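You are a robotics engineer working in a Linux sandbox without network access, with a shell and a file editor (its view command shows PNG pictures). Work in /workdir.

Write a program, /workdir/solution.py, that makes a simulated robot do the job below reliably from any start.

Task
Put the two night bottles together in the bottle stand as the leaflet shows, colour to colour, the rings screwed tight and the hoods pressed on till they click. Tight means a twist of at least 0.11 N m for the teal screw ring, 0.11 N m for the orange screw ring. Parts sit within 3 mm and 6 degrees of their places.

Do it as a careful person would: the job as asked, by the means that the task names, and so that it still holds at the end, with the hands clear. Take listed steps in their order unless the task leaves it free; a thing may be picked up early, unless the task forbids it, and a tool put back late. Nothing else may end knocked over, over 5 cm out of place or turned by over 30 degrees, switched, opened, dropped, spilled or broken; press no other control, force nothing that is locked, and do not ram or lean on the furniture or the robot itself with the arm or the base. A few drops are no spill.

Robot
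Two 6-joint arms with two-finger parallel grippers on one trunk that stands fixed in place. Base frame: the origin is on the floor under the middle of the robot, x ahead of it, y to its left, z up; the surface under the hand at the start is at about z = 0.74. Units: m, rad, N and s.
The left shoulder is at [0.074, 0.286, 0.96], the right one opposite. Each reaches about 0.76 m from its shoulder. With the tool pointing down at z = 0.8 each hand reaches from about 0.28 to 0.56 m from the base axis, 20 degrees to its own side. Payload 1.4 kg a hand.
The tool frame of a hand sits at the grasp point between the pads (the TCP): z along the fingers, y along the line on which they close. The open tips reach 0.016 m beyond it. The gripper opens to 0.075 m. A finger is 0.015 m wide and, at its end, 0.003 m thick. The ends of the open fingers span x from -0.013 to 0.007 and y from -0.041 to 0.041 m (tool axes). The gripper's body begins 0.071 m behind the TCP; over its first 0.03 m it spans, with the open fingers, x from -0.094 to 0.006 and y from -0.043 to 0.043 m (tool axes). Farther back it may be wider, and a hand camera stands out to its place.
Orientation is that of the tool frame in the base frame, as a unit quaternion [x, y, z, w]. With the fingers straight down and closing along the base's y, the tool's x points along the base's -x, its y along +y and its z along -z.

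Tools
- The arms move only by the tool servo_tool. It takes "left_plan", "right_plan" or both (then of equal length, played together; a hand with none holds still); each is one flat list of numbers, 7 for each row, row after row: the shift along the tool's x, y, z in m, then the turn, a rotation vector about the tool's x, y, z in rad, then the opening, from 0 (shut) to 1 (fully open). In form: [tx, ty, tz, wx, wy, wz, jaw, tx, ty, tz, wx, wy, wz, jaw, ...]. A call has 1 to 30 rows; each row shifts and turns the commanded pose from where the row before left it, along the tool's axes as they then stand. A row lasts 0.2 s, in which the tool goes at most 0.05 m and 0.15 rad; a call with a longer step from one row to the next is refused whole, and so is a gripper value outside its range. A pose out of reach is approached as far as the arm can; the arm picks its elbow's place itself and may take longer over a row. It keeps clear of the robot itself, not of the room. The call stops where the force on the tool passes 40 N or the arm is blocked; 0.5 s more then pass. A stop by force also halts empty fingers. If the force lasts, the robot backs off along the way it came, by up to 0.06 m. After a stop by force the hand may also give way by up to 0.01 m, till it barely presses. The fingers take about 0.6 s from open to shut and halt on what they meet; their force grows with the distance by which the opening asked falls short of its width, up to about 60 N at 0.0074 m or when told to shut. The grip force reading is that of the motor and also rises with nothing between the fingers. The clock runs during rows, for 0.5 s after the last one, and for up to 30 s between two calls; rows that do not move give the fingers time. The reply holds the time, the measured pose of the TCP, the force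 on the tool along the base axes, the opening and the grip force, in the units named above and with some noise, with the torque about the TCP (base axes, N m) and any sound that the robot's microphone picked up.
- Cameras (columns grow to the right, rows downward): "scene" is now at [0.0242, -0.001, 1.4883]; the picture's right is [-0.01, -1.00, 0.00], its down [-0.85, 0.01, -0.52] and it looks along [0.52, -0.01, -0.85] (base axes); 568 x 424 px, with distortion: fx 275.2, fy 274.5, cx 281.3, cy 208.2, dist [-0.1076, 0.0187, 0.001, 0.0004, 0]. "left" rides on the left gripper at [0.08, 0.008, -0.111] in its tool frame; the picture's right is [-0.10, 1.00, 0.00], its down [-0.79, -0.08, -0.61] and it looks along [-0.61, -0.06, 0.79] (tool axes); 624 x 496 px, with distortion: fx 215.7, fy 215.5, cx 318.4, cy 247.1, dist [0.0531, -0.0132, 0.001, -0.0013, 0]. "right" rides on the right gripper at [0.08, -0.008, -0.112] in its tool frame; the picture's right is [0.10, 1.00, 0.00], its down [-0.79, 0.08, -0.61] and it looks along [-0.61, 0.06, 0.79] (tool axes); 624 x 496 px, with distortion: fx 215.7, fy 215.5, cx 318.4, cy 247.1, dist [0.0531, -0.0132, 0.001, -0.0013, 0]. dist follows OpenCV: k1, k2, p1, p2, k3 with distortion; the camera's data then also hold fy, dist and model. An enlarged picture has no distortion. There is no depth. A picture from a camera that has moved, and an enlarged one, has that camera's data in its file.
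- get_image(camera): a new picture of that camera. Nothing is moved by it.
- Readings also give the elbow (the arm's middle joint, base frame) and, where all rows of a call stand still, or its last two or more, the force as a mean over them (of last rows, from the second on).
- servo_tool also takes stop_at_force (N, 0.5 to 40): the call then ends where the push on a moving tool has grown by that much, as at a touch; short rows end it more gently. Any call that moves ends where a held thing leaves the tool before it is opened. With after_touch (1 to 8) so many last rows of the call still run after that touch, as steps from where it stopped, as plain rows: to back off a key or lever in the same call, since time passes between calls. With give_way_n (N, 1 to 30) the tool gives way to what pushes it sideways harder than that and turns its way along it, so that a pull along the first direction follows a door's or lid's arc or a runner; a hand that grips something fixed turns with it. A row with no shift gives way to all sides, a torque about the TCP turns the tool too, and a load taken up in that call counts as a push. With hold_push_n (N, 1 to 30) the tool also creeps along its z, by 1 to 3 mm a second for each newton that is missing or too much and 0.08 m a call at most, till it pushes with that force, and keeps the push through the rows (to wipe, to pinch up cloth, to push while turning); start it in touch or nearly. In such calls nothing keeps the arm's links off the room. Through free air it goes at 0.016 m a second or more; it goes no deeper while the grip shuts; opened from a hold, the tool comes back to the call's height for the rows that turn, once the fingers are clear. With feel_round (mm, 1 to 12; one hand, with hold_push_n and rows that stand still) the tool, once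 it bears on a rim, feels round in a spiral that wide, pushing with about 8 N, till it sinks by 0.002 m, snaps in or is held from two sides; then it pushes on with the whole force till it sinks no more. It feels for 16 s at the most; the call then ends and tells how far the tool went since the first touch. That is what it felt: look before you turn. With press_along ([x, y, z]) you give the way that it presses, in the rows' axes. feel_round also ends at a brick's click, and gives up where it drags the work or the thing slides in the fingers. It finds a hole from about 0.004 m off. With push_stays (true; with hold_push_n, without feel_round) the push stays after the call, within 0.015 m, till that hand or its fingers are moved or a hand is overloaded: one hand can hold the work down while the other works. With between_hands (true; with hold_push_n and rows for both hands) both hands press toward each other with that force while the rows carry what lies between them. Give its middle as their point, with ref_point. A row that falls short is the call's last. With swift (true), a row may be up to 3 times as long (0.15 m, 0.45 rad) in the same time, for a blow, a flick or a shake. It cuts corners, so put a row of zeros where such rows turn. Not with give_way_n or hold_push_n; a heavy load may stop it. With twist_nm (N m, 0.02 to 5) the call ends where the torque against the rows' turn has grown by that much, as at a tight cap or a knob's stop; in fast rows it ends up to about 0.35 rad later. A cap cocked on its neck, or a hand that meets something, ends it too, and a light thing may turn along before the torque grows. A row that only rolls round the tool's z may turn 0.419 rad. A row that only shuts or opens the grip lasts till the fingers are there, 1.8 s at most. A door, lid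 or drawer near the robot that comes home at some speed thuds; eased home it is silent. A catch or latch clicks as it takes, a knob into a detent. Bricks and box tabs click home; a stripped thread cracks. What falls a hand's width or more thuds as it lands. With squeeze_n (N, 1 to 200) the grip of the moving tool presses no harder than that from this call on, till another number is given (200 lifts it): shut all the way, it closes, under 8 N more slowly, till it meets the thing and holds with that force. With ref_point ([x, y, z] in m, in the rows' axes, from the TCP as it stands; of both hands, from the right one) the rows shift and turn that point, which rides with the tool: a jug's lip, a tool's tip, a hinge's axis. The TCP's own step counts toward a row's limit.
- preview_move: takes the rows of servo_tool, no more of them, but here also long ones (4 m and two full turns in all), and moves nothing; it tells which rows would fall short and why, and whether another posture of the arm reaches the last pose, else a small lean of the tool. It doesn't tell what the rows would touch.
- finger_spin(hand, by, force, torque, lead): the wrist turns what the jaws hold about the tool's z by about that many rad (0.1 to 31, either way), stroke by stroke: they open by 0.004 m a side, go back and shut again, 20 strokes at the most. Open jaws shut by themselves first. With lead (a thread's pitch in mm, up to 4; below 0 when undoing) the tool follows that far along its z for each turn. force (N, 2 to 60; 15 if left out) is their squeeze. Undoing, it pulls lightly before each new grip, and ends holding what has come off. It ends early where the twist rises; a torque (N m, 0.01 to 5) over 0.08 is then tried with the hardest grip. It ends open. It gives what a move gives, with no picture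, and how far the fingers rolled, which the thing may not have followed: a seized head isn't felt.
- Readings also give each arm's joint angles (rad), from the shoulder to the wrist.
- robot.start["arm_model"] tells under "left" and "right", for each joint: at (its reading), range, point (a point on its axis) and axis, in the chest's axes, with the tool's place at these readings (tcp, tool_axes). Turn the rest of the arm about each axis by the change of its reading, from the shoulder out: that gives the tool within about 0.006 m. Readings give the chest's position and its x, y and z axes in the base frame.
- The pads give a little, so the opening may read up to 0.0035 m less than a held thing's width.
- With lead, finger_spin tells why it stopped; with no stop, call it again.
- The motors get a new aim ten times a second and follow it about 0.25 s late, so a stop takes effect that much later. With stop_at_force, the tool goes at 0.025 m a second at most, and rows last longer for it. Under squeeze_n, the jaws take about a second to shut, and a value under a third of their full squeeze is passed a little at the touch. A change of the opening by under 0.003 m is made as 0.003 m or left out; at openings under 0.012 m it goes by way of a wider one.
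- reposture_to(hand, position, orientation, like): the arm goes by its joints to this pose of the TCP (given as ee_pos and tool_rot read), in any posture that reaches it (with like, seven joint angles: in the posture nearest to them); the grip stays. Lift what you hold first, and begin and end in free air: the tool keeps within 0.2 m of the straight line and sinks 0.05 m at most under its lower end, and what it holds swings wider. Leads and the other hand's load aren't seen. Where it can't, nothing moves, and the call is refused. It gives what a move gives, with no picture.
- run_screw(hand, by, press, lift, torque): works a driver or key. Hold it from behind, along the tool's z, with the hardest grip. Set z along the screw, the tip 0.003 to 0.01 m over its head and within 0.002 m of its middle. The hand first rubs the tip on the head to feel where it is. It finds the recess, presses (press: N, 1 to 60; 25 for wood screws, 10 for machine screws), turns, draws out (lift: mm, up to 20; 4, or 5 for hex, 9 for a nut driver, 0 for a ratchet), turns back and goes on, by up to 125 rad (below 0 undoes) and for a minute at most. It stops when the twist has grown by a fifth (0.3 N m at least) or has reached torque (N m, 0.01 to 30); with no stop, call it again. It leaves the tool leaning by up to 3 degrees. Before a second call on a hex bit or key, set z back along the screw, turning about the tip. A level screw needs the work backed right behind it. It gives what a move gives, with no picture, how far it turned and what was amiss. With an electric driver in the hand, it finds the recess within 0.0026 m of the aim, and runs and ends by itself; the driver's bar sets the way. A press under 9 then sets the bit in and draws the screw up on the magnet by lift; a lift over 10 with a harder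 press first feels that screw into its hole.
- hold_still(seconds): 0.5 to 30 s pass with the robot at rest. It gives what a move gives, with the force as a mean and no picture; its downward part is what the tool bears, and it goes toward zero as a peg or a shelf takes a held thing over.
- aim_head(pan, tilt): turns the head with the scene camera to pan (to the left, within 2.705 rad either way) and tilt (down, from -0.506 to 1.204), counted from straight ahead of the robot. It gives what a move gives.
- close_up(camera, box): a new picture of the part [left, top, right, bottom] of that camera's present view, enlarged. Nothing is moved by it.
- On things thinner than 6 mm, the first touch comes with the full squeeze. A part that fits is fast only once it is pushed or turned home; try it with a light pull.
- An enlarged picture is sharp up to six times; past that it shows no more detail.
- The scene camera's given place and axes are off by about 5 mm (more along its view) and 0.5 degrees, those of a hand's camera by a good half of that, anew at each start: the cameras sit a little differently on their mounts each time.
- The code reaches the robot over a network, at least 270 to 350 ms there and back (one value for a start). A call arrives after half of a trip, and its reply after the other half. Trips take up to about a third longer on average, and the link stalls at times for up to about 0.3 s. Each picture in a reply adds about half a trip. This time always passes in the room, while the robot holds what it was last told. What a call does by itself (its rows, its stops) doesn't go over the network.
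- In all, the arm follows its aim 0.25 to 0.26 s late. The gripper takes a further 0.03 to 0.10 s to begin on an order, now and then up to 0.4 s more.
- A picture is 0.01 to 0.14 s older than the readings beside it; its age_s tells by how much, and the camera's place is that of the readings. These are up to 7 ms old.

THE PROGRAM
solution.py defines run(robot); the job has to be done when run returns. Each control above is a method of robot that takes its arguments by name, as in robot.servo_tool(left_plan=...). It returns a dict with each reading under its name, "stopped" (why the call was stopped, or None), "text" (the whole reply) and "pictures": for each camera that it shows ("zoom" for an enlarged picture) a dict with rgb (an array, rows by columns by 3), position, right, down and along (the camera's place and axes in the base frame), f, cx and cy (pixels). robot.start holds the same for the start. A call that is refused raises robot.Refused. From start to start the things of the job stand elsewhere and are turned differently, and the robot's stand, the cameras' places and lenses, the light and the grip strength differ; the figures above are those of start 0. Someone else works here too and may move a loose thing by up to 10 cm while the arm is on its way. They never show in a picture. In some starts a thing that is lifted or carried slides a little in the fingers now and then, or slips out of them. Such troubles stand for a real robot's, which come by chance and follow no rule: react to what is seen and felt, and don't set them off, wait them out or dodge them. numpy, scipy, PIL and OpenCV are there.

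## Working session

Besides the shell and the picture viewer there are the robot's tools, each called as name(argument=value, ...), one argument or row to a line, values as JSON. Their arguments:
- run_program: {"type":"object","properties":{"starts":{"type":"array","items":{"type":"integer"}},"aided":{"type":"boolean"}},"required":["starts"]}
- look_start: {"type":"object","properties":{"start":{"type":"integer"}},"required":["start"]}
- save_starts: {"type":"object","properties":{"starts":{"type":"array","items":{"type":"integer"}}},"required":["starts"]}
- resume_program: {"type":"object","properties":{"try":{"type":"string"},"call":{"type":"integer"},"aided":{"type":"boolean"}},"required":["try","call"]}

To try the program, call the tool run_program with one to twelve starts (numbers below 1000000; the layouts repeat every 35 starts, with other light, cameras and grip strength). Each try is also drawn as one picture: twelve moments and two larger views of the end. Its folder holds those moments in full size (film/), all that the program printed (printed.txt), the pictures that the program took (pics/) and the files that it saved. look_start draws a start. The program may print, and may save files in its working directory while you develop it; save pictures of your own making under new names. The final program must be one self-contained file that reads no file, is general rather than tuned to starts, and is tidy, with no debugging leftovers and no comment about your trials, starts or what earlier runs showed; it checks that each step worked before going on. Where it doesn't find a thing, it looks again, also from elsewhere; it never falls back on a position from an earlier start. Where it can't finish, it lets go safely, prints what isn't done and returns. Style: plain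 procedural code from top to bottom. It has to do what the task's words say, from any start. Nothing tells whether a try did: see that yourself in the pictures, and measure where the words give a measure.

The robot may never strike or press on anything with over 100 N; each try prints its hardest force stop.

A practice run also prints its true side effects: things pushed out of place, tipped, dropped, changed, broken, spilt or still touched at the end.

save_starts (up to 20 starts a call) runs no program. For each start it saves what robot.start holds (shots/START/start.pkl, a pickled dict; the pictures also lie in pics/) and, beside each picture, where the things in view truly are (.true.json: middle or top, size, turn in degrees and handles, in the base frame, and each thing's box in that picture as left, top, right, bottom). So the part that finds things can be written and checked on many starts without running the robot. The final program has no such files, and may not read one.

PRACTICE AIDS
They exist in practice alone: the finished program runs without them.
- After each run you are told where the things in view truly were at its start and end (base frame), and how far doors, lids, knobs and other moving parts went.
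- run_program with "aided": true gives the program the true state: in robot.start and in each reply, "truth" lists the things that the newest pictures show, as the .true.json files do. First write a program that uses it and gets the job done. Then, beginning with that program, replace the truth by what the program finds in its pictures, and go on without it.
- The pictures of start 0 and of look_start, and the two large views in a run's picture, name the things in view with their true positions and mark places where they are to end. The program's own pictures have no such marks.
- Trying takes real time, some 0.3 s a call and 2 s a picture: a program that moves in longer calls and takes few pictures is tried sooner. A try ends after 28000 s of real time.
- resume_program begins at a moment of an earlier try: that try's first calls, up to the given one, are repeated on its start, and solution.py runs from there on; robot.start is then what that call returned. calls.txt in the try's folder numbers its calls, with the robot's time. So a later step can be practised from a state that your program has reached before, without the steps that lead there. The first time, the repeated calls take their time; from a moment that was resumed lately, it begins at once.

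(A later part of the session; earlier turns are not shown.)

```bash
cd /workdir && cat src/g_steps.py; cat dev/devrun.py dev/load.py dev/ed.py
```

```text
# ---------------------------------------------------------------- keeping track of the parts

def missing():
    return [name for name, part in S.parts.items() if not part.known and part.kind != "sleeve"]


def check_table(view):
    """Takes in all the parts in a view, and forgets those that should show plainly but are not there."""
    fits = observe(view, sorted(S.parts, key=lambda name: np.linalg.norm(frame(name)[0] - view.p) if located(name) else 0))
    for name, fit in fits.items():
        plain = fit.share > 0.55 and view.f[0] / np.linalg.norm(middle_of(name) - view.p) > 500
        if plain and fit.quality < 0.25 and S.parts[name].parent is None:
            kind = S.parts[name].kind
            for lost in [f"{colour} {kind}" for colour in COLOURS] if kind in PLATES else [name]:
                S.parts[lost].known = False
    return fits


def survey():
    """Finds the parts with the head's camera, and any that it doesn't show with the hands' cameras."""
    for hand in SIDE:
        park(hand)
    whole = whole_view("scene")
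    S.leaflet = find_leaflet(whole)
    tiles = [enlarged_view("scene", np.array([0.47, y, TABLE]), 0.27) for y in (0.33, 0, -0.33)]
    for tile in tiles:
        check_table(tile)
    search(tiles)
    for name in S.parts:
        if located(name) and S.parts[name].parent is None and frame(name)[1][2, 2] < 0.95:
            observe(enlarged_view("scene", middle_of(name), 0.07), S.parts)
    for hand, side in SIDE.items():
        for x, y, azimuth in ((0.33, 0.42, -0.5), (0.4, 0.2, -0.3), (0.4, 0.0, -0.7), (0.3, 0.1, -1.3)):
            if missing() and held_by(hand) is None:
                travel(hand, np.array([x, y * side, 0.97]), tool_axes(azimuth * side, 0.1))
                search([whole_view(hand)])
        park(hand)


def look_round(hand):
    """Checks the table from the hand's camera, and looks for what has been moved. True if all is as it was."""
    view, before = whole_view(hand), missing()
    check_table(view)
    if missing() == before:
        return True
    search([view])
    return False


def watch(hand, name):
    """Takes the idle hand to where its camera sees the work on a part across the view of the working hand."""
    eye, work = OTHER[hand], middle_of(name) * [1, 1, 0] + UP * (TABLE + 0.1)
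    own = unit(work - aim(S.whole[hand]).p)
    busy = np.vstack([arm_balls(hand, S.arms[hand].joints), placed(moving_points(hand)[::9], *frame(hand)[:2])])
    marks = work + np.array([(x, y, z) for x in (-1, 1) for y in (-1, 1) for z in (-3, -1.5, 0, 1)]) * 0.02
    others = [(S.parts[n].kind, *frame(n)[:2]) for n in S.parts
              if located(n) and np.linalg.norm((middle_of(n) - work)[:2]) > 0.04]
    stations = []
    for bearing in SIDE[hand] * np.radians(np.arange(20, 161, 10)):
        for distance in (0.26, 0.33, 0.42):
            p = work + [-distance * np.cos(bearing), -distance * np.sin(bearing), 0.1]
            R = tool_axes(bearing, 0.6)
            body = np.vstack([arm_balls(eye, solve_arm(eye, p, R)[0]), placed(gripper_points(OPEN)[::9], p, R)])
            if reach_margin(eye, p, R) > 0.15 and free_distance(body[6:]).min() > 0.025 \
                    and np.linalg.norm(body[:, None] - busy, axis=-1).min() > 0.17:
                camera = p + R @ S.arms[eye].mount[0]
                hidden = np.any([hidden_by(SHAPES[kind], (marks - at) @ axes, (camera - at) @ axes)
                                 for kind, at, axes in others], axis=0)
                stations.append((np.linalg.norm(np.cross(own, unit(work - camera))) - distance - hidden.mean(), p, R))
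    if stations:
        S.arms[eye].jaw = 1.0
        travel(eye, *max(stations, key=lambda station: station[0])[1:])
        observe(whole_view(eye), [n for n in S.parts if S.parts[n].parent is None])
        S.arms[eye].watching = True


def close_views(hand, name):
    """Enlarged pictures of a part, from the working hand and from the other one if it watches."""
    middle = middle_of(name)
    views = [enlarged_view(hand, middle - UP * 0.01, max(0.055, SHAPES[S.parts[name].kind].height * 0.75))]
    if S.arms[OTHER[hand]].watching:
        half = (middle[2] - TABLE) / 2
        views.append(enlarged_view(OTHER[hand], middle - UP * (half - 0.02), half + 0.025))
    return views


def look_closely(hand, name, others=()):
    """Fits a part, and these others, in enlarged pictures. True if that part was seen."""
    fits = [observe(view, [*others, name]).get(name) for view in close_views(hand, name)]
    return any(fit and fit.good for fit in fits)


def take_hold(hand, name):
    """Notes that a part now rides with the hand, square between the pads."""
    (p, R, _), (foot, axes, _) = frame(hand), frame(name)
    across, axis = np.array([0.0, 1, 0]), unit(axes[:, 2] @ R * [1, 0, 1])
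    put_part(name, hand, (foot - p) @ R * [1, 0, 1], [0.0005, 0.0003, 0.0005, 0.008, 0.01],
             np.stack([np.cross(across, axis), across, axis], -1))


def allow_for_sliding(name, slide, swing):
    """A held part may have slid along the pads, and swung about the line between them."""
    block = S.block[name]
    pivoting = np.r_[np.cross([0, 1, 0], S.x[block][:3] - [0, 0, 0.01]), 0, 1] * swing
    loosen(name, [slide, 0, slide, 0, 0])
    S.P[block, block] += np.outer(pivoting, pivoting)


def carrying_pose(hand, name, foot, axes, spin):
    """The tool pose that has the held part at foot, axes, with the jaws turned by spin about its axis."""
    (p, R, _), (own_foot, own_axes, _) = frame(hand), frame(name)
    across = R[:, 1] @ own_axes
    M = axes @ rot(UP * (spin - np.arctan2(-across[0], across[1]))) @ own_axes.T
    return foot + M @ (p - own_foot), M @ R


# ---------------------------------------------------------------- picking and placing

def go_over(hand, p, R, height):
    """Parks the other hand, and takes this one to hover over the pose."""
    park(OTHER[hand])
    travel(hand, p + UP * height, R)


def pick(name, plan):
    hand, kind = plan.hand, S.parts[name].kind
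    offset, hold = (table[plan.grip] for table in grip_table(kind))

    def goal():
        foot, axes, _ = frame(name)
        return foot + axes @ offset, axes @ hold

    S.arms[hand].jaw = plan.opening / OPEN
    height = rise_for(name, *frame(name)[:2], *goal(), plan.opening, 0.05)
    go_over(hand, *goal(), height)
    loosen(name, [0.003, 0.003, 0, 0, 0])
    require(look_round(hand), "something has been moved")
    way = way_in(goal()[1])
    for gap in (0.045, 0.022):
        require(approach(hand, goal, way, gap, 0.015), f"the fingers met something at the {name}")
        loosen(name, [0.001, 0.001, 0, 0, 0])
        if not look_closely(hand, name):
            S.parts[name].known = False
            raise Setback(f"the {name} is not where it was")
    approach(hand, goal, way, 0.008, 0.007)
    line_up(hand, goal, way, 0, 0.0013)
    set_jaws(hand, 0, rest=6, squeeze_n=GRIPS[kind][2])
    require(gripping(hand, name), f"the jaws did not close on the {name} as they should")
    take_hold(hand, name)
    rise(hand, height)


def bring(hand, name, end, depth, close, support):
    """Carries the held part to the pose end(), the last of the way straight down past the parts support."""
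    narrow = jaw_widths(S.parts[name].kind)[1]
    p, R = (np.array(column) for column in zip(*(carrying_pose(hand, name, *end(), spin) for spin in AZIMUTHS)))
    height = rise_for(name, *end(), p, R, narrow, depth + 0.015)
    cost = rate(hand, p, R, narrow, height, support)
    require(np.isfinite(cost.min()), f"the {name} can't be taken to its place in this grip")
    best = cost.argmin()

    def goal():
        return carrying_pose(hand, name, *end(), AZIMUTHS[best])

    go_over(hand, *goal(), height[best])
    allow_for_sliding(name, 0.003, 0.08)
    unmoved = look_round(hand)
    require(unmoved or (all(map(located, support)) and np.linalg.norm(goal()[0] - p[best]) < 0.015), "the stand has been moved")
    watch(hand, name)
    require(look_closely(hand, name, support), f"the {name} does not show in the {hand} hand")
    if depth > close + 0.02:
        line_up(hand, goal, UP, depth + 0.004, 0.003)
    for _ in range(3):
        require(approach(hand, goal, UP, close + 0.013, 0.012), f"the {name} meets something on its way down")
        allow_for_sliding(name, 0.001, 0.03)
        look_closely(hand, name, support)
        line_up(hand, goal, UP, close + 0.002, 0.001)
        approach(hand, goal, UP, 0, 0.005, steer=0)
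        allow_for_sliding(name, 0.001, 0.06)
        look_closely(hand, name, support)
        gap = offset_from(hand, goal, UP)[0]
        if gap < 0.0035 and frame(name)[1][2, 2] > np.cos(0.09):
            return
        rise(hand, close + 0.022 - gap)
    raise Setback(f"the {name} does not go down into its place")


def unsettle(name, shift, swing):
    """A part that was let go may have shifted, and tipped about the place where it was held."""
    block, height = S.block[name], GRIPS[S.parts[name].kind][0]
    loosen(name, [shift] * 3 + [0, 0])
    for tipping in np.array([[0, height, 0, 1, 0], [-height, 0, 0, 0, 1]]) * swing:
        S.P[block, block] += np.outer(tipping, tipping)


def let_go(hand, name, parent):
    """Opens the jaws, notes the part as resting on parent, and lifts the hand clear."""
    kind = S.parts[name].kind
    unload(hand)
    (foot, axes, _), (p, R, _) = frame(name), frame(parent)
    set_jaws(hand, jaw_widths(kind)[1] + 0.004, rest=4)
    put_part(name, parent, (foot - p) @ R, [0.0] * 5, R.T @ turn_onto(UP, axes[:, 2]))
    rise(hand, 0.05, way_in(frame(hand)[1]))


def sits_right(hand, name, support):
    """Looks whether a part that was let go fits the pictures best in its place, or in some other pose."""
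    kind = S.parts[name].kind
    base, height = seat_of(name)[0], SEATS[kind][1]
    views = close_views(hand, name)
    for view in views:
        observe(view, support)
    before, trials = (S.x.copy(), S.P.copy()), []
    for shift, swing in ((0.0007, 0.01), (0.002, 0.07), (0.004, 0.2)):
        S.x, S.P = before[0].copy(), before[1].copy()
        put_part(name, base, UP * height, [0.0] * 5)
        unsettle(name, shift, swing)
        for view in views[::-1] + views[::-1]:
            observe(view, [name])
        fits = [fit for fit in (fit_part(view, name) for view in views) if fit]
        trials.append((np.mean([fit.quality for fit in fits] or [0]) - 0.25 * swing, S.x, S.P))
    quality, S.x, S.P = max(trials, key=lambda trial: trial[0])
    S.parts[name].known = quality > 0.27
    require(S.parts[name].known, f"the {name} does not show in its place")
    foot, axes, _ = frame(name)
    miss = foot + (axes[:, 2] - UP) * GRIPS[kind][0] - seat_of(name)[1]
    return np.linalg.norm(miss[:2]) < 0.003 and miss[2] < 0.0025 and axes[2, 2] > np.cos(0.08)


def press_home(hand):
    """Presses the held hood down, harder and harder, till it clicks."""
    set_jaws(hand, 0, squeeze_n=45)
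    for _ in range(10):
        if S.clicks or upward_force(hand) > 32:
            break
        bear_down(hand, 5)


def seat(hand, name):
    """Puts the held part in its place on the stand, and looks whether it sits right."""
    kind, colour = S.parts[name].kind, S.parts[name].colour
    _, height, depth, close = SEATS[kind]
    base, support = seat_of(name)[0], [f"{colour} socket", *stack_of(name)]
    loosen(f"{colour} socket", [0.001, 0.001, 0, 0, 0])
    S.clicks = 0
    bring(hand, name, lambda: seat_of(name)[1:], depth, close, support)
    if kind == "hood":
        press_home(hand)
    let_go(hand, name, base)
    loosen(f"{colour} socket", [0.0007, 0.0007, 0, 0, 0])
    require(sits_right(hand, name, support), f"the {name} sits askew")
    require(kind != "hood" or S.clicks, f"the {name} did not click")
    S.parts[name].seated, S.parts[name].fast = True, kind != "ring"
    if kind == "teat":
        put_part(name, base, np.r_[S.x[S.block[name]][:2], height], [0.0007, 0.0007, 0.0003, 0.005, 0.005])
    else:
        put_part(name, base, UP * height, [0.0003, 0.0003, 0.001 if kind == "ring" else 0.0002, 0.002, 0.002])


def press(hand, force):
    """Presses straight down with this force."""
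    bear_down(hand, force - max(upward_force(hand), 0))
    play(hand, [], rest=6, hold_push_n=force, press_along=(-UP @ S.arms[hand].command[1]).tolist())


def back_off():
    """After a setback: opens a hand that holds nothing, and lifts both hands clear of the table."""
    for hand in SIDE:
        name = held_by(hand)
        if name is not None and not gripping(hand, name):
            S.parts[name].known = False
            name = None
        if name is None and S.reply[hand + "_gripper_force"] > 2:
            set_jaws(hand, min(OPEN, S.reply[hand + "_opening"] + 0.014), rest=3)
        p, R, _ = frame(hand)
        height = hover_rise(moving_points(hand), p, R, 0)
        if height > 0.005 or free_distance(placed(moving_points(hand), p, R)).min() < 0.012:
            nudge(hand, UP * max(height, 0.04), step=0.012)


def fit_in(name):
    """Takes a part from wherever it is to its place on the stand."""
    kind = S.parts[name].kind
    if not all(map(located, (name, seat_of(name)[0]))) or missing():
        survey()
    require(located(name) and located(seat_of(name)[0]), f"the {name} or its place is not to be seen")
    hand = S.parts[name].parent
    if hand not in SIDE:
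        plan = plan_move(name, frame(name)[:2], seat_of(name)[1:], SEATS[kind][2], stack_of(name))
        require(plan is not None, f"the {name} can't be reached")
        pick(name, plan)
        hand = plan.hand
    seat(hand, name)


# ---------------------------------------------------------------- screwing

def plan_strokes(name):
    """The hand, the lean and the range of azimuths that turn a ring best."""
    p, R = grip_table("flange")
    p, plans = p + seat_of(name)[1] - UP * 0.002, []
    for hand in SIDE:
        cost = rate(hand, p, R, OPEN, np.full(p.shape[:2], 0.05), stack_of(name)) + 12 * (LEANS[:, None] - 0.2) ** 2
        for lean, start, count in np.ndindex(len(LEANS), len(AZIMUTHS), 19):
            if count >= 5:
                worst = cost[lean, (start - np.arange(count + 1)) % len(AZIMUTHS)].max()
                plans.append((worst + 18 / (count - 2), hand, lean, AZIMUTHS[start], AZIMUTHS[count]))
    best = min(plans)
    require(np.isfinite(best[0]), f"the {name} can't be reached for turning")
    return best[1:]


def screw_on(name):
    """Screws a ring down in strokes. The push keeps the bottle from turning along, and limits the twist."""
    hand, lean, start, sweep = plan_strokes(name)
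    offset, hold = (table[lean, 0] for table in grip_table("flange"))
    support = [f"{S.parts[name].colour} socket", *(other for other in stack_of(name) if other != name)]

    def goal(turned=0.0):
        spin = rot(UP * (start - turned))
        return frame(name)[0] + spin @ offset, spin @ hold

    def turned_so_far():
        across = frame(hand)[1][:, 1]
        return (start - np.arctan2(-across[0], across[1]) + 1) % (2 * np.pi) - 1

    def swing(last, force, **options):
        """Takes the tool round the ring's axis, from where it is."""
        angles = np.linspace(turned_so_far(), last, int(abs(last - turned_so_far()) / 0.095) + 2)
        poses = [braced(hand, *reading_for(hand, *goal(angle)), force) for angle in angles]
        p = S.arms[hand].command[0]
        if force:
            options.update(turn=0.1, hold_push_n=force, press_along=(-UP @ poses[0][1]).tolist())
        return play(hand, [(p + spot - poses[0][0], axes) for spot, axes in poses[1:]], **options)

    S.arms[hand].jaw = 1.0
    go_over(hand, *goal(), 0.05)
    look_round(hand)
    watch(hand, name)
    approach(hand, goal, UP, 0.012, 0.013)
    for _ in range(int(14 / sweep) + 3):
        loosen(name, [0, 0, 0.001, 0, 0])
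        loosen(support[0], [0.0007, 0.0007, 0, 0, 0])
        require(look_closely(hand, name, support), f"the {name} does not show on its bottle")
        line_up(hand, goal, UP, 0, 0.002)
        set_jaws(hand, 0, rest=5, squeeze_n=GRIPS["flange"][2])
        require(abs(S.reply[hand + "_opening"] - 0.0545) < 0.004, f"the jaws did not close on the {name} as they should")
        press(hand, 16)
        reply = swing(sweep - 0.35, 16, rest=0, twist_nm=0.15)
        S.x[S.block[name]][2] -= THREAD_PITCH * turned_so_far() / (2 * np.pi)
        tight = False
        if "torque" in (reply["stopped"] or ""):
            press(hand, 16)
            reply = swing(turned_so_far() + 0.35, 16, rest=0)
            tight = reply[hand + "_ft_torque"][2] > 0.17
        unload(hand)
        set_jaws(hand, OPEN, rest=3)
        rise(hand, 0.008)
        if tight:
            loosen(name, [0, 0, 0.001, 0, 0])
            look_closely(hand, name, support)
            if S.x[S.block[name]][2] < TIGHT_HEIGHT + 0.0012:
                S.parts[name].fast = True
                return rise(hand, 0.045)
        check_move(hand, swing(0, 0, rest=4))
    raise Setback(f"the {name} does not get tight")


# ---------------------------------------------------------------- the job

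def share_out(kind):
    """Tubes and teats have no colour: gives each bottle the one that is easier to bring to it."""
    a, b = (f"{colour} {kind}" for colour in COLOURS)
    if all(S.parts[name].known and S.parts[name].parent is None for name in (a, b)):
        plans = [plan_move(name, frame(source)[:2], seat_of(name)[1:], SEATS[kind][2], [source, *stack_of(name)])
                 for name in (a, b) for source in (a, b)]
        costs = [plan.cost if plan else 20 for plan in plans]
        if costs[1] + costs[2] < costs[0] + costs[3]:
            S.block[a], S.block[b], S.parts[a].R, S.parts[b].R = S.block[b], S.block[a], S.parts[b].R, S.parts[a].R


def get_ready(robot):
    cv2.setNumThreads(1)
    S.robot = robot
    start_filter(robot.start)
    call("aim_head", pan=0.0, tilt=1.02)
    for hand in SIDE:
        park(hand)
        picture = robot.close_up(camera=hand, box=[230, 170, 430, 330])["pictures"]["zoom"]
        observe_fingers(take_in(hand, picture))
    survey()


def still_to_do():
    """The parts that are not yet fitted, in the leaflet's order."""
    names = [f"{colour} {kind}" for kind in SEATS for colour in COLOURS]
    return [name for name in names if not (S.parts[name].seated and S.parts[name].fast)]


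def assemble():
    setbacks = dict.fromkeys(S.parts, 0)
    while still_to_do():
        kind = S.parts[still_to_do()[0]].kind
        names = [name for name in still_to_do() if S.parts[name].kind == kind]
        name = min(names, key=lambda name: (not S.parts[name].seated, S.parts[name].parent is None, setbacks[name]))
        try:
            if S.parts[name].seated:
                screw_on(name)
            else:
                if kind in ("tube", "teat") and len(names) == 2:
                    share_out(kind)
                fit_in(name)
        except Setback as setback:
            print(f"{setback}")
            back_off()
            setbacks[name] += 1
            if setbacks[name] > 4:
                return


def run(robot):
    get_ready(robot)
    assemble()
    for hand in SIDE:
        park(hand)
    print("Not done: " + ", ".join(still_to_do()) if still_to_do() else "Both bottles are put together.")
"""development wrapper: the real program plus logging, overlays and checkpoints"""
import sys,traceback,builtins;sys.path.insert(0,'/workdir/dev')
import load
from load import *
G=load.__dict__
LOG=None
def log(*a):
    LOG.write(f'#{S.robot.n} '+' '.join(str(x) for x in a)+'\n');LOG.flush()
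class Log:
    def __init__(s,robot,n=0): s.r=robot;s.start=robot.start;s.Refused=robot.Refused;s.n=n;s.truth=robot.start.get('truth');s.f=open('texts.txt','w')
    def __getattr__(s,name):
        def f(**k):
            s.n+=1
            r=getattr(s.r,name)(**k)
            if r.get('truth'): s.truth=r['truth']
            s.f.write(f"#{s.n} {name} { {a:(b if not a.endswith('_plan') else (len(b)//7,np.round(np.reshape(b,(-1,7))[:,:6].sum(0),4).tolist(),b[-1])) for a,b in k.items()} }\n{r['text']}\n\n");s.f.flush()
            extra=[l for l in r['text'].split('\n') if l and not l.startswith(('left_','right_','time_s','chest','head','left joints','right joints'))]
            if extra and name not in('get_image','close_up'): log('  TEXT',' '.join(extra)[:260])
            return r
        return f
mm=lambda v:np.round(np.asarray(v)*1000,1).tolist()
def checkpoint(tag=''):
    d={k:v for k,v in S.__dict__.items() if k not in('robot','whole')}
    d['reply']={k:v for k,v in d['reply'].items() if k!='pictures'}
    d['whole']={c:SimpleNamespace(**{k:x for k,x in v.__dict__.items() if k not in('rgb','gx','gy','maps','free','off_plates')}) for c,v in S.whole.items()}
    pickle.dump(d,open(f'state_{S.robot.n}.pkl','wb'));log('CHECKPOINT',tag,'t',S.reply['time_s'],'cpu %.0f'%time.process_time())
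def terr(n):
    if not S.robot.truth or not located(n): return ''
    c=middle_of(n);T=[t for t in S.robot.truth if t['name'].split()[-1]==S.parts[n].kind]
    if not T: return ''
    t=min(T,key=lambda t:np.linalg.norm(c-t['centre']));return 'true %s t%d est-true %s'%(np.round(np.array(t['centre'])*1000).astype(int).tolist(),t['tilt'],mm(c-t['centre']))
def wrap(name,before=None,after=None):
    f=G[name]
    def g(*a,**k):
        if before: before(*a,**k)
        r=f(*a,**k)
        if after: after(r,*a,**k)
        return r
    G[name]=g
def st(h):
    r=S.reply;return 'F %s T %s o %s/%s'%(np.round(r.get(h+'_mean force',r[h+'_ft_force']),1).tolist(),r[h+'_ft_torque'],r[h+'_opening'],r[h+'_gripper_force'])
last={}
def obs_after(f,view,names):
    last['f']=f
    if not hasattr(view,'tag'): view.tag=S.robot.n if not any(v is view for v in last.get('views',[])) else S.robot.n-len(last['views'])+1+[v is view for v in last['views']].index(True);view.fits={}
    view.fits.update(f);cv2.imwrite(f'o{view.tag:03d}.jpg',draw(view,view.fits))
def fs(views=None):
    F=[getattr(v,'fits',{}) for v in last['views']] if views is None else [last['f']]
    return ' | '.join(' '.join('%s:%.2f/%d%s'%(n[0]+n.split()[1][:3],f.quality,f.surprise,'' if f.good else '!') for n,f in fits.items()) for fits in F)
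def state():
    d={k:v for k,v in S.__dict__.items() if k not in('robot','whole')}
    d['reply']={k:v for k,v in d['reply'].items() if k!='pictures'}
    return d
def cal(n):
    if os.path.exists('/workdir/dev/CAL'):
        V=[{k:(x.astype(np.float16) if k=='rgb' else x) for k,x in v.__dict__.items() if k not in('gx','gy','fits')} for v in last['views']]
        pickle.dump((n,state(),V,S.robot.truth),open(f'cal_{S.robot.n:03d}.pkl','wb'))
def inst():
    wrap('observe',after=obs_after)
    wrap('look_closely',after=lambda r,h,n,o=():log(' look',n,fs(),'x',mm(S.x[S.block[n]][:3]) if S.parts[n].parent else '',np.round(np.degrees(S.x[S.block[n]][3:]),1).tolist(),terr(n)))
    wrap('close_views',after=lambda r,h,n:last.update(views=r,fits=[]))
    wrap('look_closely',after=lambda r,h,n,o=():cal(n))
    wrap('sits_right',after=lambda r,h,n,o:(cal(n),log(' sits',r,n,fs(),'x',mm(S.x[S.block[n]][:3]),np.round(np.degrees(S.x[S.block[n]][3:]),1).tolist(),terr(n))))
    wrap('watch',after=lambda r,h,n:log(' watch',S.arms[OTHER[h]].watching))
    wrap('press_home',after=lambda r,h:log('  pressed',mm(frame(h)[0]),st(h),S.clicks))
    wrap('check_table',after=lambda r,v:log(' check',v.camera,fs(1),'missing',missing()))
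    wrap('search',after=lambda r,v:log(' search',v[0].camera,'missing',missing()))
    wrap('accept',after=lambda r,n,*a:log('  found',n,mm(middle_of(n)),'tilt %d'%np.degrees(np.arccos(frame(n)[1][2,2])),terr(n)))
    wrap('observe_fingers',after=lambda f,v:log(' fingers',v.camera,f and round(f.quality,2)))
    wrap('fit_in',before=lambda n:checkpoint('fit_in '+n))
    wrap('screw_on',before=lambda n:checkpoint('screw_on '+n))
    wrap('seat',before=lambda h,n:checkpoint('seat '+n))
    wrap('pick',before=lambda n,p:log('pick',n,p.hand,'lean',round(np.degrees(LEANS[p.grip[0]])),'az',p.grip[1]*10,'cost %.1f'%p.cost,'open',mm(p.opening)))
    wrap('plan_strokes',after=lambda r,n:log('strokes',r[0],np.round(np.degrees([LEANS[r[1]],r[2],r[3]]))))
    wrap('travel',after=lambda r,h,p,R:log(' travel',h,mm(p),'miss',mm(p-frame(h)[0]),st(h)))
    wrap('approach',after=lambda r,h,goal,way,end,stride,**k:log('  appr',mm(end),r,'miss',mm(goal()[0]+way*end-frame(h)[0]),'rot %.1f'%np.degrees(np.linalg.norm(rotvec(goal()[1]@frame(h)[1].T))),st(h)))
    wrap('set_jaws',after=lambda r,h,w,**k:log('  jaws',mm(w),st(h)))
    wrap('press',after=lambda r,h,f:log('  press',mm(frame(h)[0]),st(h)))
    wrap('unload',before=lambda h:log('  unload from',mm(frame(h)[0]),st(h)),after=lambda r,h:log('  unloaded',mm(frame(h)[0]),st(h)))
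    wrap('bear_down',after=lambda r,h,f:log('  bear %.0f'%f,mm(frame(h)[0]),st(h)))
    wrap('rise',after=lambda r,h,*a:log('  rise',st(h)))
    def pr(*a): log('PRINT',*a);builtins.print(f'#{S.robot.n}',*a)
    G['print']=pr
def run(robot):
    global LOG
    LOG=open('log.txt','w');inst()
    s=os.getcwd().split('_start')[-1];cfg=json.load(open('/workdir/dev/resume.json')) if os.path.exists('/workdir/dev/resume.json') else {}
    try:
        if robot.start['time_s']>0.5:
            r,n=cfg[s];S.__dict__.update(pickle.load(open(f'/workdir/runs/{r}/state_{n}.pkl','rb')));S.robot=Log(robot,n)
            G['get_ready']=lambda r:None;G['run'](S.robot)
        else:
            S.robot=Log(robot);G['run'](S.robot)
    except Exception:
        log(traceback.format_exc());builtins.print(traceback.format_exc()[-600:])
    log('END t',S.reply['time_s'],'cpu %.0f'%time.process_time())
import glob,pickle,json,sys,time,os
exec(compile(''.join(open(f).read() for f in sorted(glob.glob('/workdir/src/*.py'))),'/tmp/sol_all.py','exec'))
open('/tmp/sol_all.py','w').write(''.join(open(f).read() for f in sorted(glob.glob('/workdir/src/*.py'))))
np.set_printoptions(precision=4,suppress=True,linewidth=170)
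cv2.setNumThreads(1)
def truth_parts(T,sx=.056,sy=.006):
    out={};cnt={}
    for t in T:
        k=t['name'].split()[-1];c=np.array([*t['centre'][:2],.74])
        if k=='stand':
            a=np.radians(t['yaw']);u=np.array([np.cos(a),np.sin(a),0]);w=np.array([-u[1],u[0],0])
            out['orange socket']=c+u*sx+w*sy;out['teal socket']=c-u*sx+w*sy
        elif k in PROFILES and not t['tilt']:
            col=t['name'].split()[0]
            if col not in COLOURS: col=COLOURS[cnt.get(k,0)];cnt[k]=cnt.get(k,0)+1
            out[f'{col} {k}']=c
    return out
def draw(view,fits,sc=1,gam=1):
    im=cv2.resize((255*(view.rgb[...,::-1]/255)**gam).astype(np.uint8),None,fx=sc,fy=sc,interpolation=cv2.INTER_CUBIC)
    for n,f in fits.items():
        col=(0,255,0) if getattr(f,'good',True) else (0,0,255)
        for u in (f.uv+.5)*sc-.5:
            if np.all(abs(u)<5000): cv2.circle(im,(int(u[0]*16),int(u[1]*16)),9,col,-1,cv2.LINE_AA,4)
        u=f.uv.max(0)*sc;cv2.putText(im,'%.2f %d'%(f.quality,getattr(f,'surprise',0)),(int(np.clip(u[0]-30,0,im.shape[1]-70)),int(np.clip(u[1]+10,12,im.shape[0]-3))),0,.42,(0,255,255),1)
    return im
def sub(f,a,b):
    f='/workdir/'+f;s=open(f).read();assert s.count(a)==1,(f,a,s.count(a));open(f,'w').write(s.replace(a,b))
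def between(f,a,b,new):
    f='/workdir/'+f;s=open(f).read();i=s.index(a);j=s.index(b,i+1) if b else len(s);open(f,'w').write(s[:i]+new+s[j:])
```

```bash
cd /workdir && ls runs | tail -15; ls runs/024_start1 | grep -v '^o\|^cal' | head -40; cut -c1-230 runs/024_start1/log.txt | head -150
```

```text
020_start6
021_start23
021_start6
022_start1
022_start2
022_start23
022_start6
023_start6
024_start1
024_start2
024_start3
024_start4
025_start41
025_start6
026_start2
film
film.png
log.txt
pics
printed.txt
solution.py
state_119.pkl
state_144.pkl
state_169.pkl
state_188.pkl
state_216.pkl
state_237.pkl
state_253.pkl
state_272.pkl
state_299.pkl
state_32.pkl
state_321.pkl
state_342.pkl
state_368.pkl
state_410.pkl
state_442.pkl
state_461.pkl
state_490.pkl
state_517.pkl
state_547.pkl
state_567.pkl
state_63.pkl
state_663.pkl
state_688.pkl
state_721.pkl
state_741.pkl
state_84.pkl
state_9.pkl
texts.txt
#2  travel left [250.0, 500.0, 1000.0] miss [1.1, -1.0, -1.2] F [-3.0, -3.0, -1.9] T [0.08, -0.01, 0.05] o 0.075/0.0
#3  fingers left 0.59
#4  travel right [250.0, -500.0, 1000.0] miss [-1.2, 2.8, 1.0] F [0.3, -0.4, -1.8] T [-0.04, 0.02, -0.07] o 0.075/0.0
#5  fingers right 0.97
#9  check scene  missing ['teal socket', 'teal bottle', 'teal tube', 'teal teat', 'teal ring', 'teal hood', 'orange socket', 'orange bottle', 'orange tube', 'orange teat', 'orange ring', 'orange hood']
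#9  check scene  missing ['teal socket', 'teal bottle', 'teal tube', 'teal teat', 'teal ring', 'teal hood', 'orange socket', 'orange bottle', 'orange tube', 'orange teat', 'orange ring', 'orange hood']
#9  check scene  missing ['teal socket', 'teal bottle', 'teal tube', 'teal teat', 'teal ring', 'teal hood', 'orange socket', 'orange bottle', 'orange tube', 'orange teat', 'orange ring', 'orange hood']
#9   found teal socket [320.1, 90.0, 758.0] tilt 0 
#9   found orange socket [424.0, 46.6, 758.0] tilt 0 
#9   found orange hood [439.1, -283.3, 767.0] tilt 0 true [435, -287, 767] t0 est-true [4.1, 3.7, 0.0]
#9   found teal hood [487.5, 311.6, 767.0] tilt 0 true [487, 312, 767] t0 est-true [0.5, -0.4, 0.0]
#9   found teal ring [528.9, 216.0, 748.5] tilt 0 true [524, 214, 748] t0 est-true [4.9, 2.0, 0.5]
#9   found orange ring [433.3, -85.4, 748.5] tilt 0 true [427, -88, 748] t0 est-true [6.3, 2.6, 0.5]
#9   found teal tube [549.5, -271.9, 779.5] tilt 0 true [543, -275, 779] t0 est-true [6.5, 3.1, 0.5]
#9   found orange tube [623.5, 219.7, 779.5] tilt 0 true [619, 217, 779] t0 est-true [4.5, 2.7, 0.5]
#9   found teal teat [357.5, -189.0, 759.0] tilt 0 true [351, -191, 759] t0 est-true [6.5, 2.0, 0.0]
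#9   found orange teat [616.9, 299.0, 759.0] tilt 0 true [613, 296, 759] t0 est-true [3.9, 3.0, 0.0]
#9   found orange bottle [623.8, -90.2, 790.0] tilt 0 true [617, -94, 790] t0 est-true [6.8, 3.8, -0.0]
#9   found teal bottle [423.9, 222.3, 790.0] tilt 0 true [418, 220, 790] t0 est-true [5.9, 2.3, -0.0]
#9   found teal sleeve [575.9, 20.0, 777.0] tilt 0 
#9   found orange sleeve [575.2, 87.5, 777.0] tilt 0 
#9  search scene missing []
#9 CHECKPOINT fit_in teal bottle t 8.6 cpu 5
#9 pick teal bottle left lean 10 az 350 cost 0.4 open 75.0
#10  travel left [423.2, 222.9, 909.9] miss [2.8, 0.9, -0.2] F [-2.9, 0.6, 0.5] T [-0.03, 0.02, -0.05] o 0.075/0.0
#11  check left tbot:0.77/1 tsoc:0.80/0 thoo:0.65/0 trin:0.75/1 osoc:0.77/0 osle:0.72/0 otea:0.97/0 otub:0.88/1 orin:0.77/1 ttea:0.82/0 obot:0.90/0 ohoo:0.68/3 ttub:0.86/0 missing []
#15   appr 45.0 True miss [1.1, -0.1, 0.1] rot 0.2 F [-0.3, 0.4, 2.0] T [-0.02, 0.05, -0.07] o 0.075/0.1
#16  look teal bottle tbot:0.64/0 x  [0.0, 0.0] true [418, 220, 790] t0 est-true [5.6, 1.9, 0.0]
#18   appr 22.0 True miss [0.1, 0.5, 1.0] rot 0.2 F [-0.0, 0.3, 1.7] T [0.0, 0.08, -0.06] o 0.075/0.0
#19  look teal bottle tbot:0.61/0 x  [-0.0, 0.0] true [418, 220, 790] t0 est-true [5.4, 1.6, 0.0]
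#21   appr 8.0 True miss [-0.2, -0.1, -0.6] rot 0.2 F [0.0, 0.2, 2.0] T [0.0, 0.03, 0.0] o 0.075/0.0
#24   appr 0 True miss [-1.3, -0.4, -0.8] rot 0.0 F [-0.1, 0.0, 2.1] T [0.03, 0.03, 0.03] o 0.075/0.1
#25   rise F [0.3, -0.2, -2.5] T [0.04, -0.06, 0.05] o 0.075/0.0
#30   appr 0 True miss [-0.9, -0.1, 0.2] rot 0.3 F [-0.1, 0.2, 1.6] T [0.04, 0.02, 0.01] o 0.075/0.1
#31   jaws 0 F [-1.5, 0.4, 1.5] T [0.07, 0.0, -0.01] o 0.0519/21.8
#32   rise F [1.0, -0.2, -2.7] T [-0.01, -0.01, -0.04] o 0.0519/22.5
#32 CHECKPOINT seat teal bottle t 63.9 cpu 6
#33  travel left [322.0, 90.6, 909.4] miss [2.2, -3.7, -2.1] F [1.6, -1.3, 0.8] T [0.05, 0.03, 0.05] o 0.0519/22.0
#34  check left tbot:0.60/2 tsoc:0.67/1 thoo:0.54/0 trin:0.69/2 osle:0.83/0 ttea:0.92/1 otub:0.81/0 otea:0.81/0 obot:0.81/0 missing []
#35  travel right [265.2, -230.7, 940.0] miss [1.0, 0.9, 1.3] F [2.7, -0.7, 0.7] T [-0.06, 0.06, -0.02] o 0.075/0.1
#36  watch True
#38  look teal bottle tsoc:0.93/7 tbot:0.66/5 | tsoc:0.83/4 tbot:0.72/3 x [13.8, -0.3, 68.3] [0.4, 0.1] true [314, 92, 887] t1 est-true [5.5, 2.9, 0.6]
#43   appr 37.0 True miss [-0.2, 1.8, 0.1] rot 0.4 F [-0.4, 0.6, 1.4] T [0.05, 0.0, 0.01] o 0.0519/22.3
#45  look teal bottle tsoc:0.94/1 tbot:0.53/2 | tsoc:0.91/3 tbot:0.74/3 x [13.8, -0.4, 68.8] [0.3, -0.3] true [319, 87, 838] t1 est-true [5.3, 2.9, 0.1]
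#49   appr 26.0 True miss [0.3, -0.3, -0.1] rot 0.1 F [-1.0, 1.3, 1.0] T [-0.03, 0.06, -0.03] o 0.0519/22.0
#56   appr 0 True miss [0.9, 0.6, 0.2] rot 0.1 F [-0.7, 1.0, 4.3] T [-0.01, -0.02, -0.04] o 0.0519/22.1
#58  look teal bottle tsoc:0.94/0 tbot:0.55/3 | tsoc:0.87/5 tbot:0.70/6 x [13.9, -0.5, 69.4] [0.3, -0.5] true [317, 87, 802] t0 est-true [5.2, 3.1, 0.3]
#58   unload from [324.3, 89.6, 823.0] F [-0.7, 1.0, 4.3] T [-0.01, -0.02, -0.04] o 0.0519/22.1
#59   unloaded [323.5, 89.6, 823.4] F [1.2, -1.0, 2.3] T [-0.01, 0.0, -0.05] o 0.0519/22.3
#60   jaws 68.0 F [2.2, -1.6, 0.4] T [-0.03, 0.05, -0.04] o 0.0679/0.0
#61   rise F [0.3, -0.4, -2.3] T [-0.03, 0.03, -0.02] o 0.0679/0.1
#63  sits True teal bottle tsoc:0.91/2 tbot:0.47/0 | tsoc:0.89/3 tbot:0.67/0 x [-0.3, -0.5, 12.0] [-0.2, 0.4] true [316, 87, 802] t0 est-true [6.3, 3.6, 0.2]
#63 CHECKPOINT fit_in orange bottle t 117.0 cpu 9
#63 pick orange bottle right lean 36 az 20 cost 1.6 open 75.0
#64  travel left [250.0, 500.0, 1000.0] miss [-1.6, 1.5, -0.9] F [-2.4, -2.9, -2.3] T [-0.01, 0.04, 0.04] o 0.0679/0.0
#65  travel right [616.0, -90.9, 909.8] miss [3.7, -1.9, -2.8] F [-7.7, -3.4, -1.5] T [0.02, 0.04, 0.1] o 0.075/0.1
#66  check right obot:0.75/2 tsle:0.47/0 osle:0.54/0 trin:0.69/0 otub:0.77/1 otea:0.80/0 missing []
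#72   appr 45.0 True miss [0.1, -0.1, -0.7] rot 0.1 F [-0.6, -0.3, 1.8] T [-0.06, 0.05, 0.03] o 0.075/0.1
#73  look orange bottle obot:0.66/0 x  [-0.0, -0.0] true [617, -94, 790] t0 est-true [2.8, 5.6, 0.1]
#75   appr 22.0 True miss [-0.7, 1.0, -0.6] rot 0.3 F [-0.9, -0.3, 1.6] T [-0.06, 0.02, 0.01] o 0.075/0.0
#76  look orange bottle obot:0.67/0 x  [-0.0, -0.0] true [617, -94, 790] t0 est-true [2.7, 5.2, 0.1]
#78   appr 8.0 True miss [2.9, 1.3, 1.2] rot 0.6 F [6.4, 2.9, -0.6] T [-0.05, 0.05, -0.02] o 0.075/0.1
#82   appr 0 True miss [-0.7, -0.2, 0.7] rot 0.3 F [-7.2, -2.8, 0.9] T [0.0, 0.0, -0.05] o 0.075/0.1
#83   jaws 0 F [-0.5, -0.1, 1.5] T [0.0, 0.05, -0.02] o 0.051/21.9
#84   rise F [4.4, 1.8, -1.5] T [0.05, -0.05, 0.0] o 0.051/22.1
#84 CHECKPOINT seat orange bottle t 166.8 cpu 9
#85  travel right [421.0, 44.5, 909.5] miss [2.1, -0.7, -1.3] F [0.9, 0.7, 1.2] T [-0.03, 0.07, 0.08] o 0.051/21.4
#86  check right obot:0.74/0 tbot:0.73/4 tsoc:0.68/0 osoc:0.75/3 tsle:0.60/1 osle:0.66/1 trin:0.66/0 thoo:0.64/6 missing []
#87  travel left [334.6, 284.0, 940.0] miss [1.2, -1.3, 2.2] F [3.0, 1.1, 0.8] T [0.04, 0.06, 0.05] o 0.0749/0.1
#88  watch True
#90  look orange bottle osoc:0.88/3 obot:0.56/1 | osoc:0.94/3 obot:0.71/4 x [39.8, -0.1, 58.2] [-0.0, -1.1] true [419, 36, 886] t1 est-true [4.1, 3.5, 0.6]
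#95   appr 37.0 True miss [-0.7, -0.2, 1.6] rot 0.3 F [-0.2, -0.1, 1.9] T [-0.07, 0.03, 0.03] o 0.051/21.7
#97  look orange bottle osoc:0.87/1 obot:0.56/0 | osoc:0.93/3 obot:0.71/3 x [39.9, -0.0, 57.8] [0.1, -1.2] true [422, 44, 837] t0 est-true [3.8, 2.8, 0.0]
#100   appr 26.0 True miss [1.3, 0.3, 0.2] rot 0.6 F [-2.4, -2.7, 0.7] T [-0.01, 0.06, 0.01] o 0.051/22.1
#101   rise F [0.6, -0.0, -3.1] T [0.05, -0.04, 0.02] o 0.051/22.1
#106   appr 26.0 True miss [-0.4, 0.2, -0.2] rot 0.4 F [-0.2, -0.2, 2.1] T [-0.02, 0.06, -0.02] o 0.051/21.7
#113   appr 0 True miss [1.8, -0.1, -0.6] rot 0.4 F [-1.0, -1.4, 1.7] T [-0.06, 0.07, 0.01] o 0.051/21.5
#115  look orange bottle osoc:0.94/2 obot:0.64/0 | osoc:0.92/2 obot:0.80/2 x [39.8, -0.0, 57.9] [0.1, -1.5] true [419, 43, 802] t0 est-true [4.5, 3.4, 0.9]
#115   unload from [423.1, 46.2, 823.1] F [-1.0, -1.4, 1.7] T [-0.06, 0.07, 0.01] o 0.051/21.5
#115   unloaded [423.1, 46.2, 823.1] F [-1.0, -1.4, 1.7] T [-0.06, 0.07, 0.01] o 0.051/21.5
#116   jaws 68.0 F [-2.0, -2.2, 1.8] T [-0.02, 0.1, 0.02] o 0.0679/0.1
#117   rise F [0.4, 0.3, -2.8] T [0.08, -0.02, 0.03] o 0.0679/0.2
#119  sits True orange bottle osoc:0.87/2 obot:0.58/1 | osoc:0.92/2 obot:0.71/1 x [-0.4, -0.6, 12.4] [0.3, 0.5] true [420, 43, 802] t0 est-true [3.7, 3.7, 0.8]
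#119 CHECKPOINT fit_in teal tube t 227.3 cpu 12
#119 pick teal tube right lean 20 az 0 cost 0.8 open 44.4
#120  travel left [250.0, 500.0, 1000.0] miss [-2.9, 0.4, 2.1] F [-3.0, -2.5, -2.3] T [0.0, -0.02, -0.02] o 0.0749/0.0
#121  travel right [543.7, -270.1, 925.9] miss [-1.5, 0.7, 0.3] F [7.2, 0.8, 1.0] T [-0.05, 0.07, 0.0] o 0.0449/0.0
#122  check right ttub:0.79/3 tsle:0.54/0 osle:0.75/0 missing []
#127   appr 45.0 True miss [-3.4, -0.7, 1.2] rot 0.6 F [-5.5, -0.6, -0.2] T [0.03, -0.08, -0.01] o 0.0449/0.0
#128  look teal tube ttub:0.69/2 x  [-0.0, -0.0] true [543, -275, 779] t0 est-true [2.3, 2.3, 0.4]
#130   appr 22.0 True miss [0.3, 0.0, -0.6] rot 0.3 F [-0.4, -0.3, 2.0] T [-0.02, 0.06, -0.02] o 0.0449/0.1
#131  look teal tube ttub:0.72/0 x  [-0.0, -0.0] true [543, -275, 779] t0 est-true [2.1, 2.0, 0.4]
#134   appr 8.0 True miss [2.1, 0.7, 2.1] rot 0.1 F [1.1, -0.2, 1.1] T [-0.05, 0.05, -0.02] o 0.0449/0.0
#137   appr 0 True miss [-3.6, 0.3, 0.5] rot 0.4 F [-5.0, -0.2, 0.8] T [-0.07, -0.05, -0.04] o 0.0449/0.0
#138   rise F [0.3, 0.0, -2.7] T [-0.07, -0.01, 0.01] o 0.0449/0.0
#142   appr 0 True miss [-0.1, -0.1, -0.4] rot 0.2 F [-0.2, -0.2, 0.7] T [-0.05, 0.04, 0.04] o 0.0449/0.0
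#143   jaws 0 F [-0.5, 0.1, 1.3] T [-0.04, 0.06, -0.01] o 0.021/11.8
#144   rise F [1.2, 0.3, -2.1] T [0.01, -0.06, 0.0] o 0.021/11.4
#144 CHECKPOINT seat teal tube t 284.6 cpu 13
#145  travel right [320.9, 89.3, 956.1] miss [-2.7, 3.1, 3.0] F [3.3, 6.0, 1.5] T [-0.03, -0.02, -0.05] o 0.021/11.5
#146  check right ttub:0.67/2 tbot:0.81/4 tsoc:0.70/1 obot:0.81/1 osoc:0.61/0 tsle:0.72/3 osle:0.69/2 trin:0.58/0 thoo:0.93/3 otub:0.79/1 otea:0.92/0 missing []
#146  watch False
#147  look teal tube tsoc:0.91/4 tbot:0.74/1 ttub:0.62/6 x [29.3, -0.3, 87.7] [-0.1, 0.2] true [319, 76, 902] t3 est-true [6.1, 6.1, -5.2]
#148   appr 70.5 True miss [-1.2, 0.7, -0.2] rot 0.8 F [3.8, 5.6, 1.5] T [-0.1, 0.01, -0.06] o 0.021/11.6
#154   appr 20.0 True miss [0.4, -1.5, 0.1] rot 0.3 F [-0.2, -0.6, 1.9] T [-0.04, 0.04, 0.05] o 0.021/11.3
#155  look teal tube tsoc:0.87/2 tbot:0.60/1 ttub:0.52/2 x [27.4, -0.4, 88.3] [-0.2, -1.0] true [316, 83, 850] t1 est-true [6.6, 7.7, -5.7]
#158   appr 9.0 True miss [1.6, 1.7, 0.2] rot 0.4 F [-0.4, -1.5, 0.8] T [-0.05, -0.01, 0.01] o 0.021/11.5
#159   rise F [-0.8, -2.9, -1.7] T [0.0, 0.0, 0.03] o 0.021/12.1
#163   appr 9.0 True miss [-0.7, -0.7, -0.7] rot 0.3 F [0.2, 0.0, 1.8] T [-0.04, 0.03, 0.04] o 0.021/11.9
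#165   appr 0 True miss [-0.0, -0.4, -0.7] rot 0.2 F [-0.3, -0.1, 3.2] T [-0.09, 0.06, 0.04] o 0.021/12.1
#166  look teal tube tsoc:0.94/0 tbot:0.59/1 ttub:0.52/1 x [28.5, -0.4, 87.9] [-0.3, -0.1] true [314, 82, 831] t2 est-true [6.8, 7.1, -5.5]
#166   unload from [319.2, 86.5, 878.3] F [-0.3, -0.1, 3.2] T [-0.09, 0.06, 0.04] o 0.021/12.1
#166   unloaded [319.2, 86.5, 878.3] F [-0.3, -0.1, 3.2] T [-0.09, 0.06, 0.04] o 0.021/12.1
#167   jaws 35.4 F [1.0, 1.5, 1.4] T [-0.02, 0.05, 0.06] o 0.035/0.0
#168   rise F [0.4, 0.3, -2.0] T [0.02, -0.04, 0.09] o 0.035/0.0
#169  sits True teal tube tsoc:0.93/3 tbot:0.67/0 ttub:0.40/0! x [1.2, -0.7, 33.1] [-0.1, -0.8] true [315, 79, 828] t13 est-true [6.4, 11.1, -3.3]
#169 CHECKPOINT fit_in orange tube t 333.6 cpu 14
#169 pick orange tube left lean 36 az 350 cost 1.4 open 44.4
#170  travel right [250.0, -500.0, 1000.0] miss [-4.4, 2.5, 4.7] F [3.4, -2.4, 1.5] T [-0.02, -0.01, -0.02] o 0.035/0.1
#171  travel left [614.6, 219.1, 925.4] miss [1.2, -0.4, 2.9] F [-7.6, 1.2, -1.5] T [-0.01, 0.07, -0.03] o 0.0447/0.0
#172  check left otub:0.70/0 otea:0.77/0 osle:0.66/3 tsle:0.73/4 missing []
#177   appr 45.0 True miss [0.1, -1.1, 0.0] rot 0.4 F [-5.4, 0.9, 0.3] T [0.03, 0.08, -0.01] o 0.0447/0.0
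#178  look orange tube otub:0.78/1 x  [0.0, -0.1] true [619, 217, 779] t0 est-true [1.5, 1.0, 0.4]
#180   appr 22.0 True miss [-0.4, 0.8, 1.3] rot 0.2 F [0.1, 0.2, 2.1] T [0.04, 0.1, 0.02] o 0.0447/0.0
#181  look orange tube otub:0.77/0 x  [0.0, -0.1] true [619, 217, 779] t0 est-true [1.6, 0.5, 0.4]
#183   appr 8.0 True miss [0.1, -0.3, -0.3] rot 0.1 F [-5.6, 0.7, 0.9] T [-0.01, 0.05, -0.02] o 0.0447/0.1
#186   appr 0 True miss [-0.0, -0.6, -0.6] rot 0.1 F [-2.7, 0.5, 1.7] T [-0.03, 0.1, 0.0] o 0.0447/0.0
#187   jaws 0 F [-3.6, 0.4, 0.7] T [-0.02, -0.04, -0.01] o 0.0213/11.9
#188   rise F [0.5, -0.1, -2.3] T [-0.06, -0.06, -0.03] o 0.0213/11.9
#188 CHECKPOINT seat orange tube t 381.4 cpu 15
#189  travel left [420.5, 48.9, 955.7] miss [3.9, 1.5, 2.1] F [3.8, -2.6, 0.8] T [0.05, 0.08, -0.04] o 0.0213/12.1
#190  check left otub:0.76/3 obot:0.83/1 osoc:0.71/2 orin:0.73/0 trin:0.71/0 osle:0.78/3 tsle:0.68/0 ttea:0.82/0 otea:0.70/0 ohoo:0.59/1 missing []
#191  travel right [377.3, -210.1, 940.0] miss [-0.4, 0.1, 4.9] F [3.5, 0.0, 0.5] T [-0.06, 0.06, 0.02] o 0.075/0.1
#192  watch True
#194  look orange tube obot:0.62/2 otub:0.70/1 | osoc:0.81/5 obot:0.64/0 otub:0.94/15 x [46.8, -0.0, 72.8] [0.5, 0.3] true [417, 44, 907] t1 est-true [3.0, 2.8, -2.6]
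#197   appr 70.5 True miss [-0.2, 0.4, -0.7] rot 0.3 F [3.6, -2.3, 1.3] T [0.02, 0.03, -0.03] o 0.0213/12.3
#202   appr 20.0 True miss [-0.5, 0.2, -0.4] rot 0.2 F [-0.4, 0.2, 2.2] T [0.03, 0.06, 0.02] o 0.0213/12.5
#204  look orange tube obot:0.63/2 otub:0.56/2 | osoc:0.90/4 obot:0.60/1 otub:0.85/13 x [46.3, -0.1, 73.2] [0.5, 0.3] true [421, 44, 848] t1 est-true [3.2, 2.7, -1.6]
#208   appr 9.0 True miss [0.5, 0.5, 0.8] rot 0.4 F [-0.7, 0.6, 0.9] T [0.02, 0.05, 0.0] o 0.0213/12.4
#210   appr 0 True miss [0.7, 0.0, 0.2] rot 0.3 F [-0.1, -0.2, 2.1] T [0.05, 0.05, 0.0] o 0.0213/12.5
#212  look orange tube osoc:0.78/3 obot:0.57/2 otub:0.51/1 | osoc:0.88/7 obot:0.62/1 otub:0.63/10 x [45.4, -0.0, 73.9] [0.6, -0.9] true [419, 44, 827] t1 est-true [4.3, 1.6, -2.5]
#212   unload from [417.6, 50.3, 871.3] F [-0.1, -0.2, 2.1] T [0.05, 0.05, 0.0] o 0.0213/12.5
#212   unloaded [417.6, 50.3, 871.3] F [-0.1, -0.2, 2.1] T [0.05, 0.05, 0.0] o 0.0213/12.5
#213   jaws 35.4 F [-3.3, 2.5, 0.6] T [-0.01, 0.03, 0.01] o 0.0353/0.1
#214   rise F [0.5, -0.2, -2.8] T [-0.03, -0.07, -0.04] o 0.0353/0.0
#216  sits True orange tube osoc:0.79/3 obot:0.64/1 otub:0.71/2 | osoc:0.89/3 obot:0.64/2 otub:0.73/1 x [-0.3, -0.4, 32.4] [-0.4, -0.1] true [419, 44, 825] t0 est-true [3.0, 2.3, -0.7]
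#216 CHECKPOINT fit_in teal teat t 429.2 cpu 18
#216 pick teal teat right lean 10 az 20 cost 0.6 open 53.6
#217  travel left [250.0, 500.0, 1000.0] miss [0.6, 0.7, 3.5] F [-0.6, -0.2, -2.1] T [0.06, 0.0, 0.01] o 0.0353/0.1
#218  travel right [353.8, -187.9, 874.9] miss [-0.1, -0.3, 1.5] F [-2.7, -2.0, 0.3] T [-0.03, 0.09, 0.08] o 0.054/0.1
```

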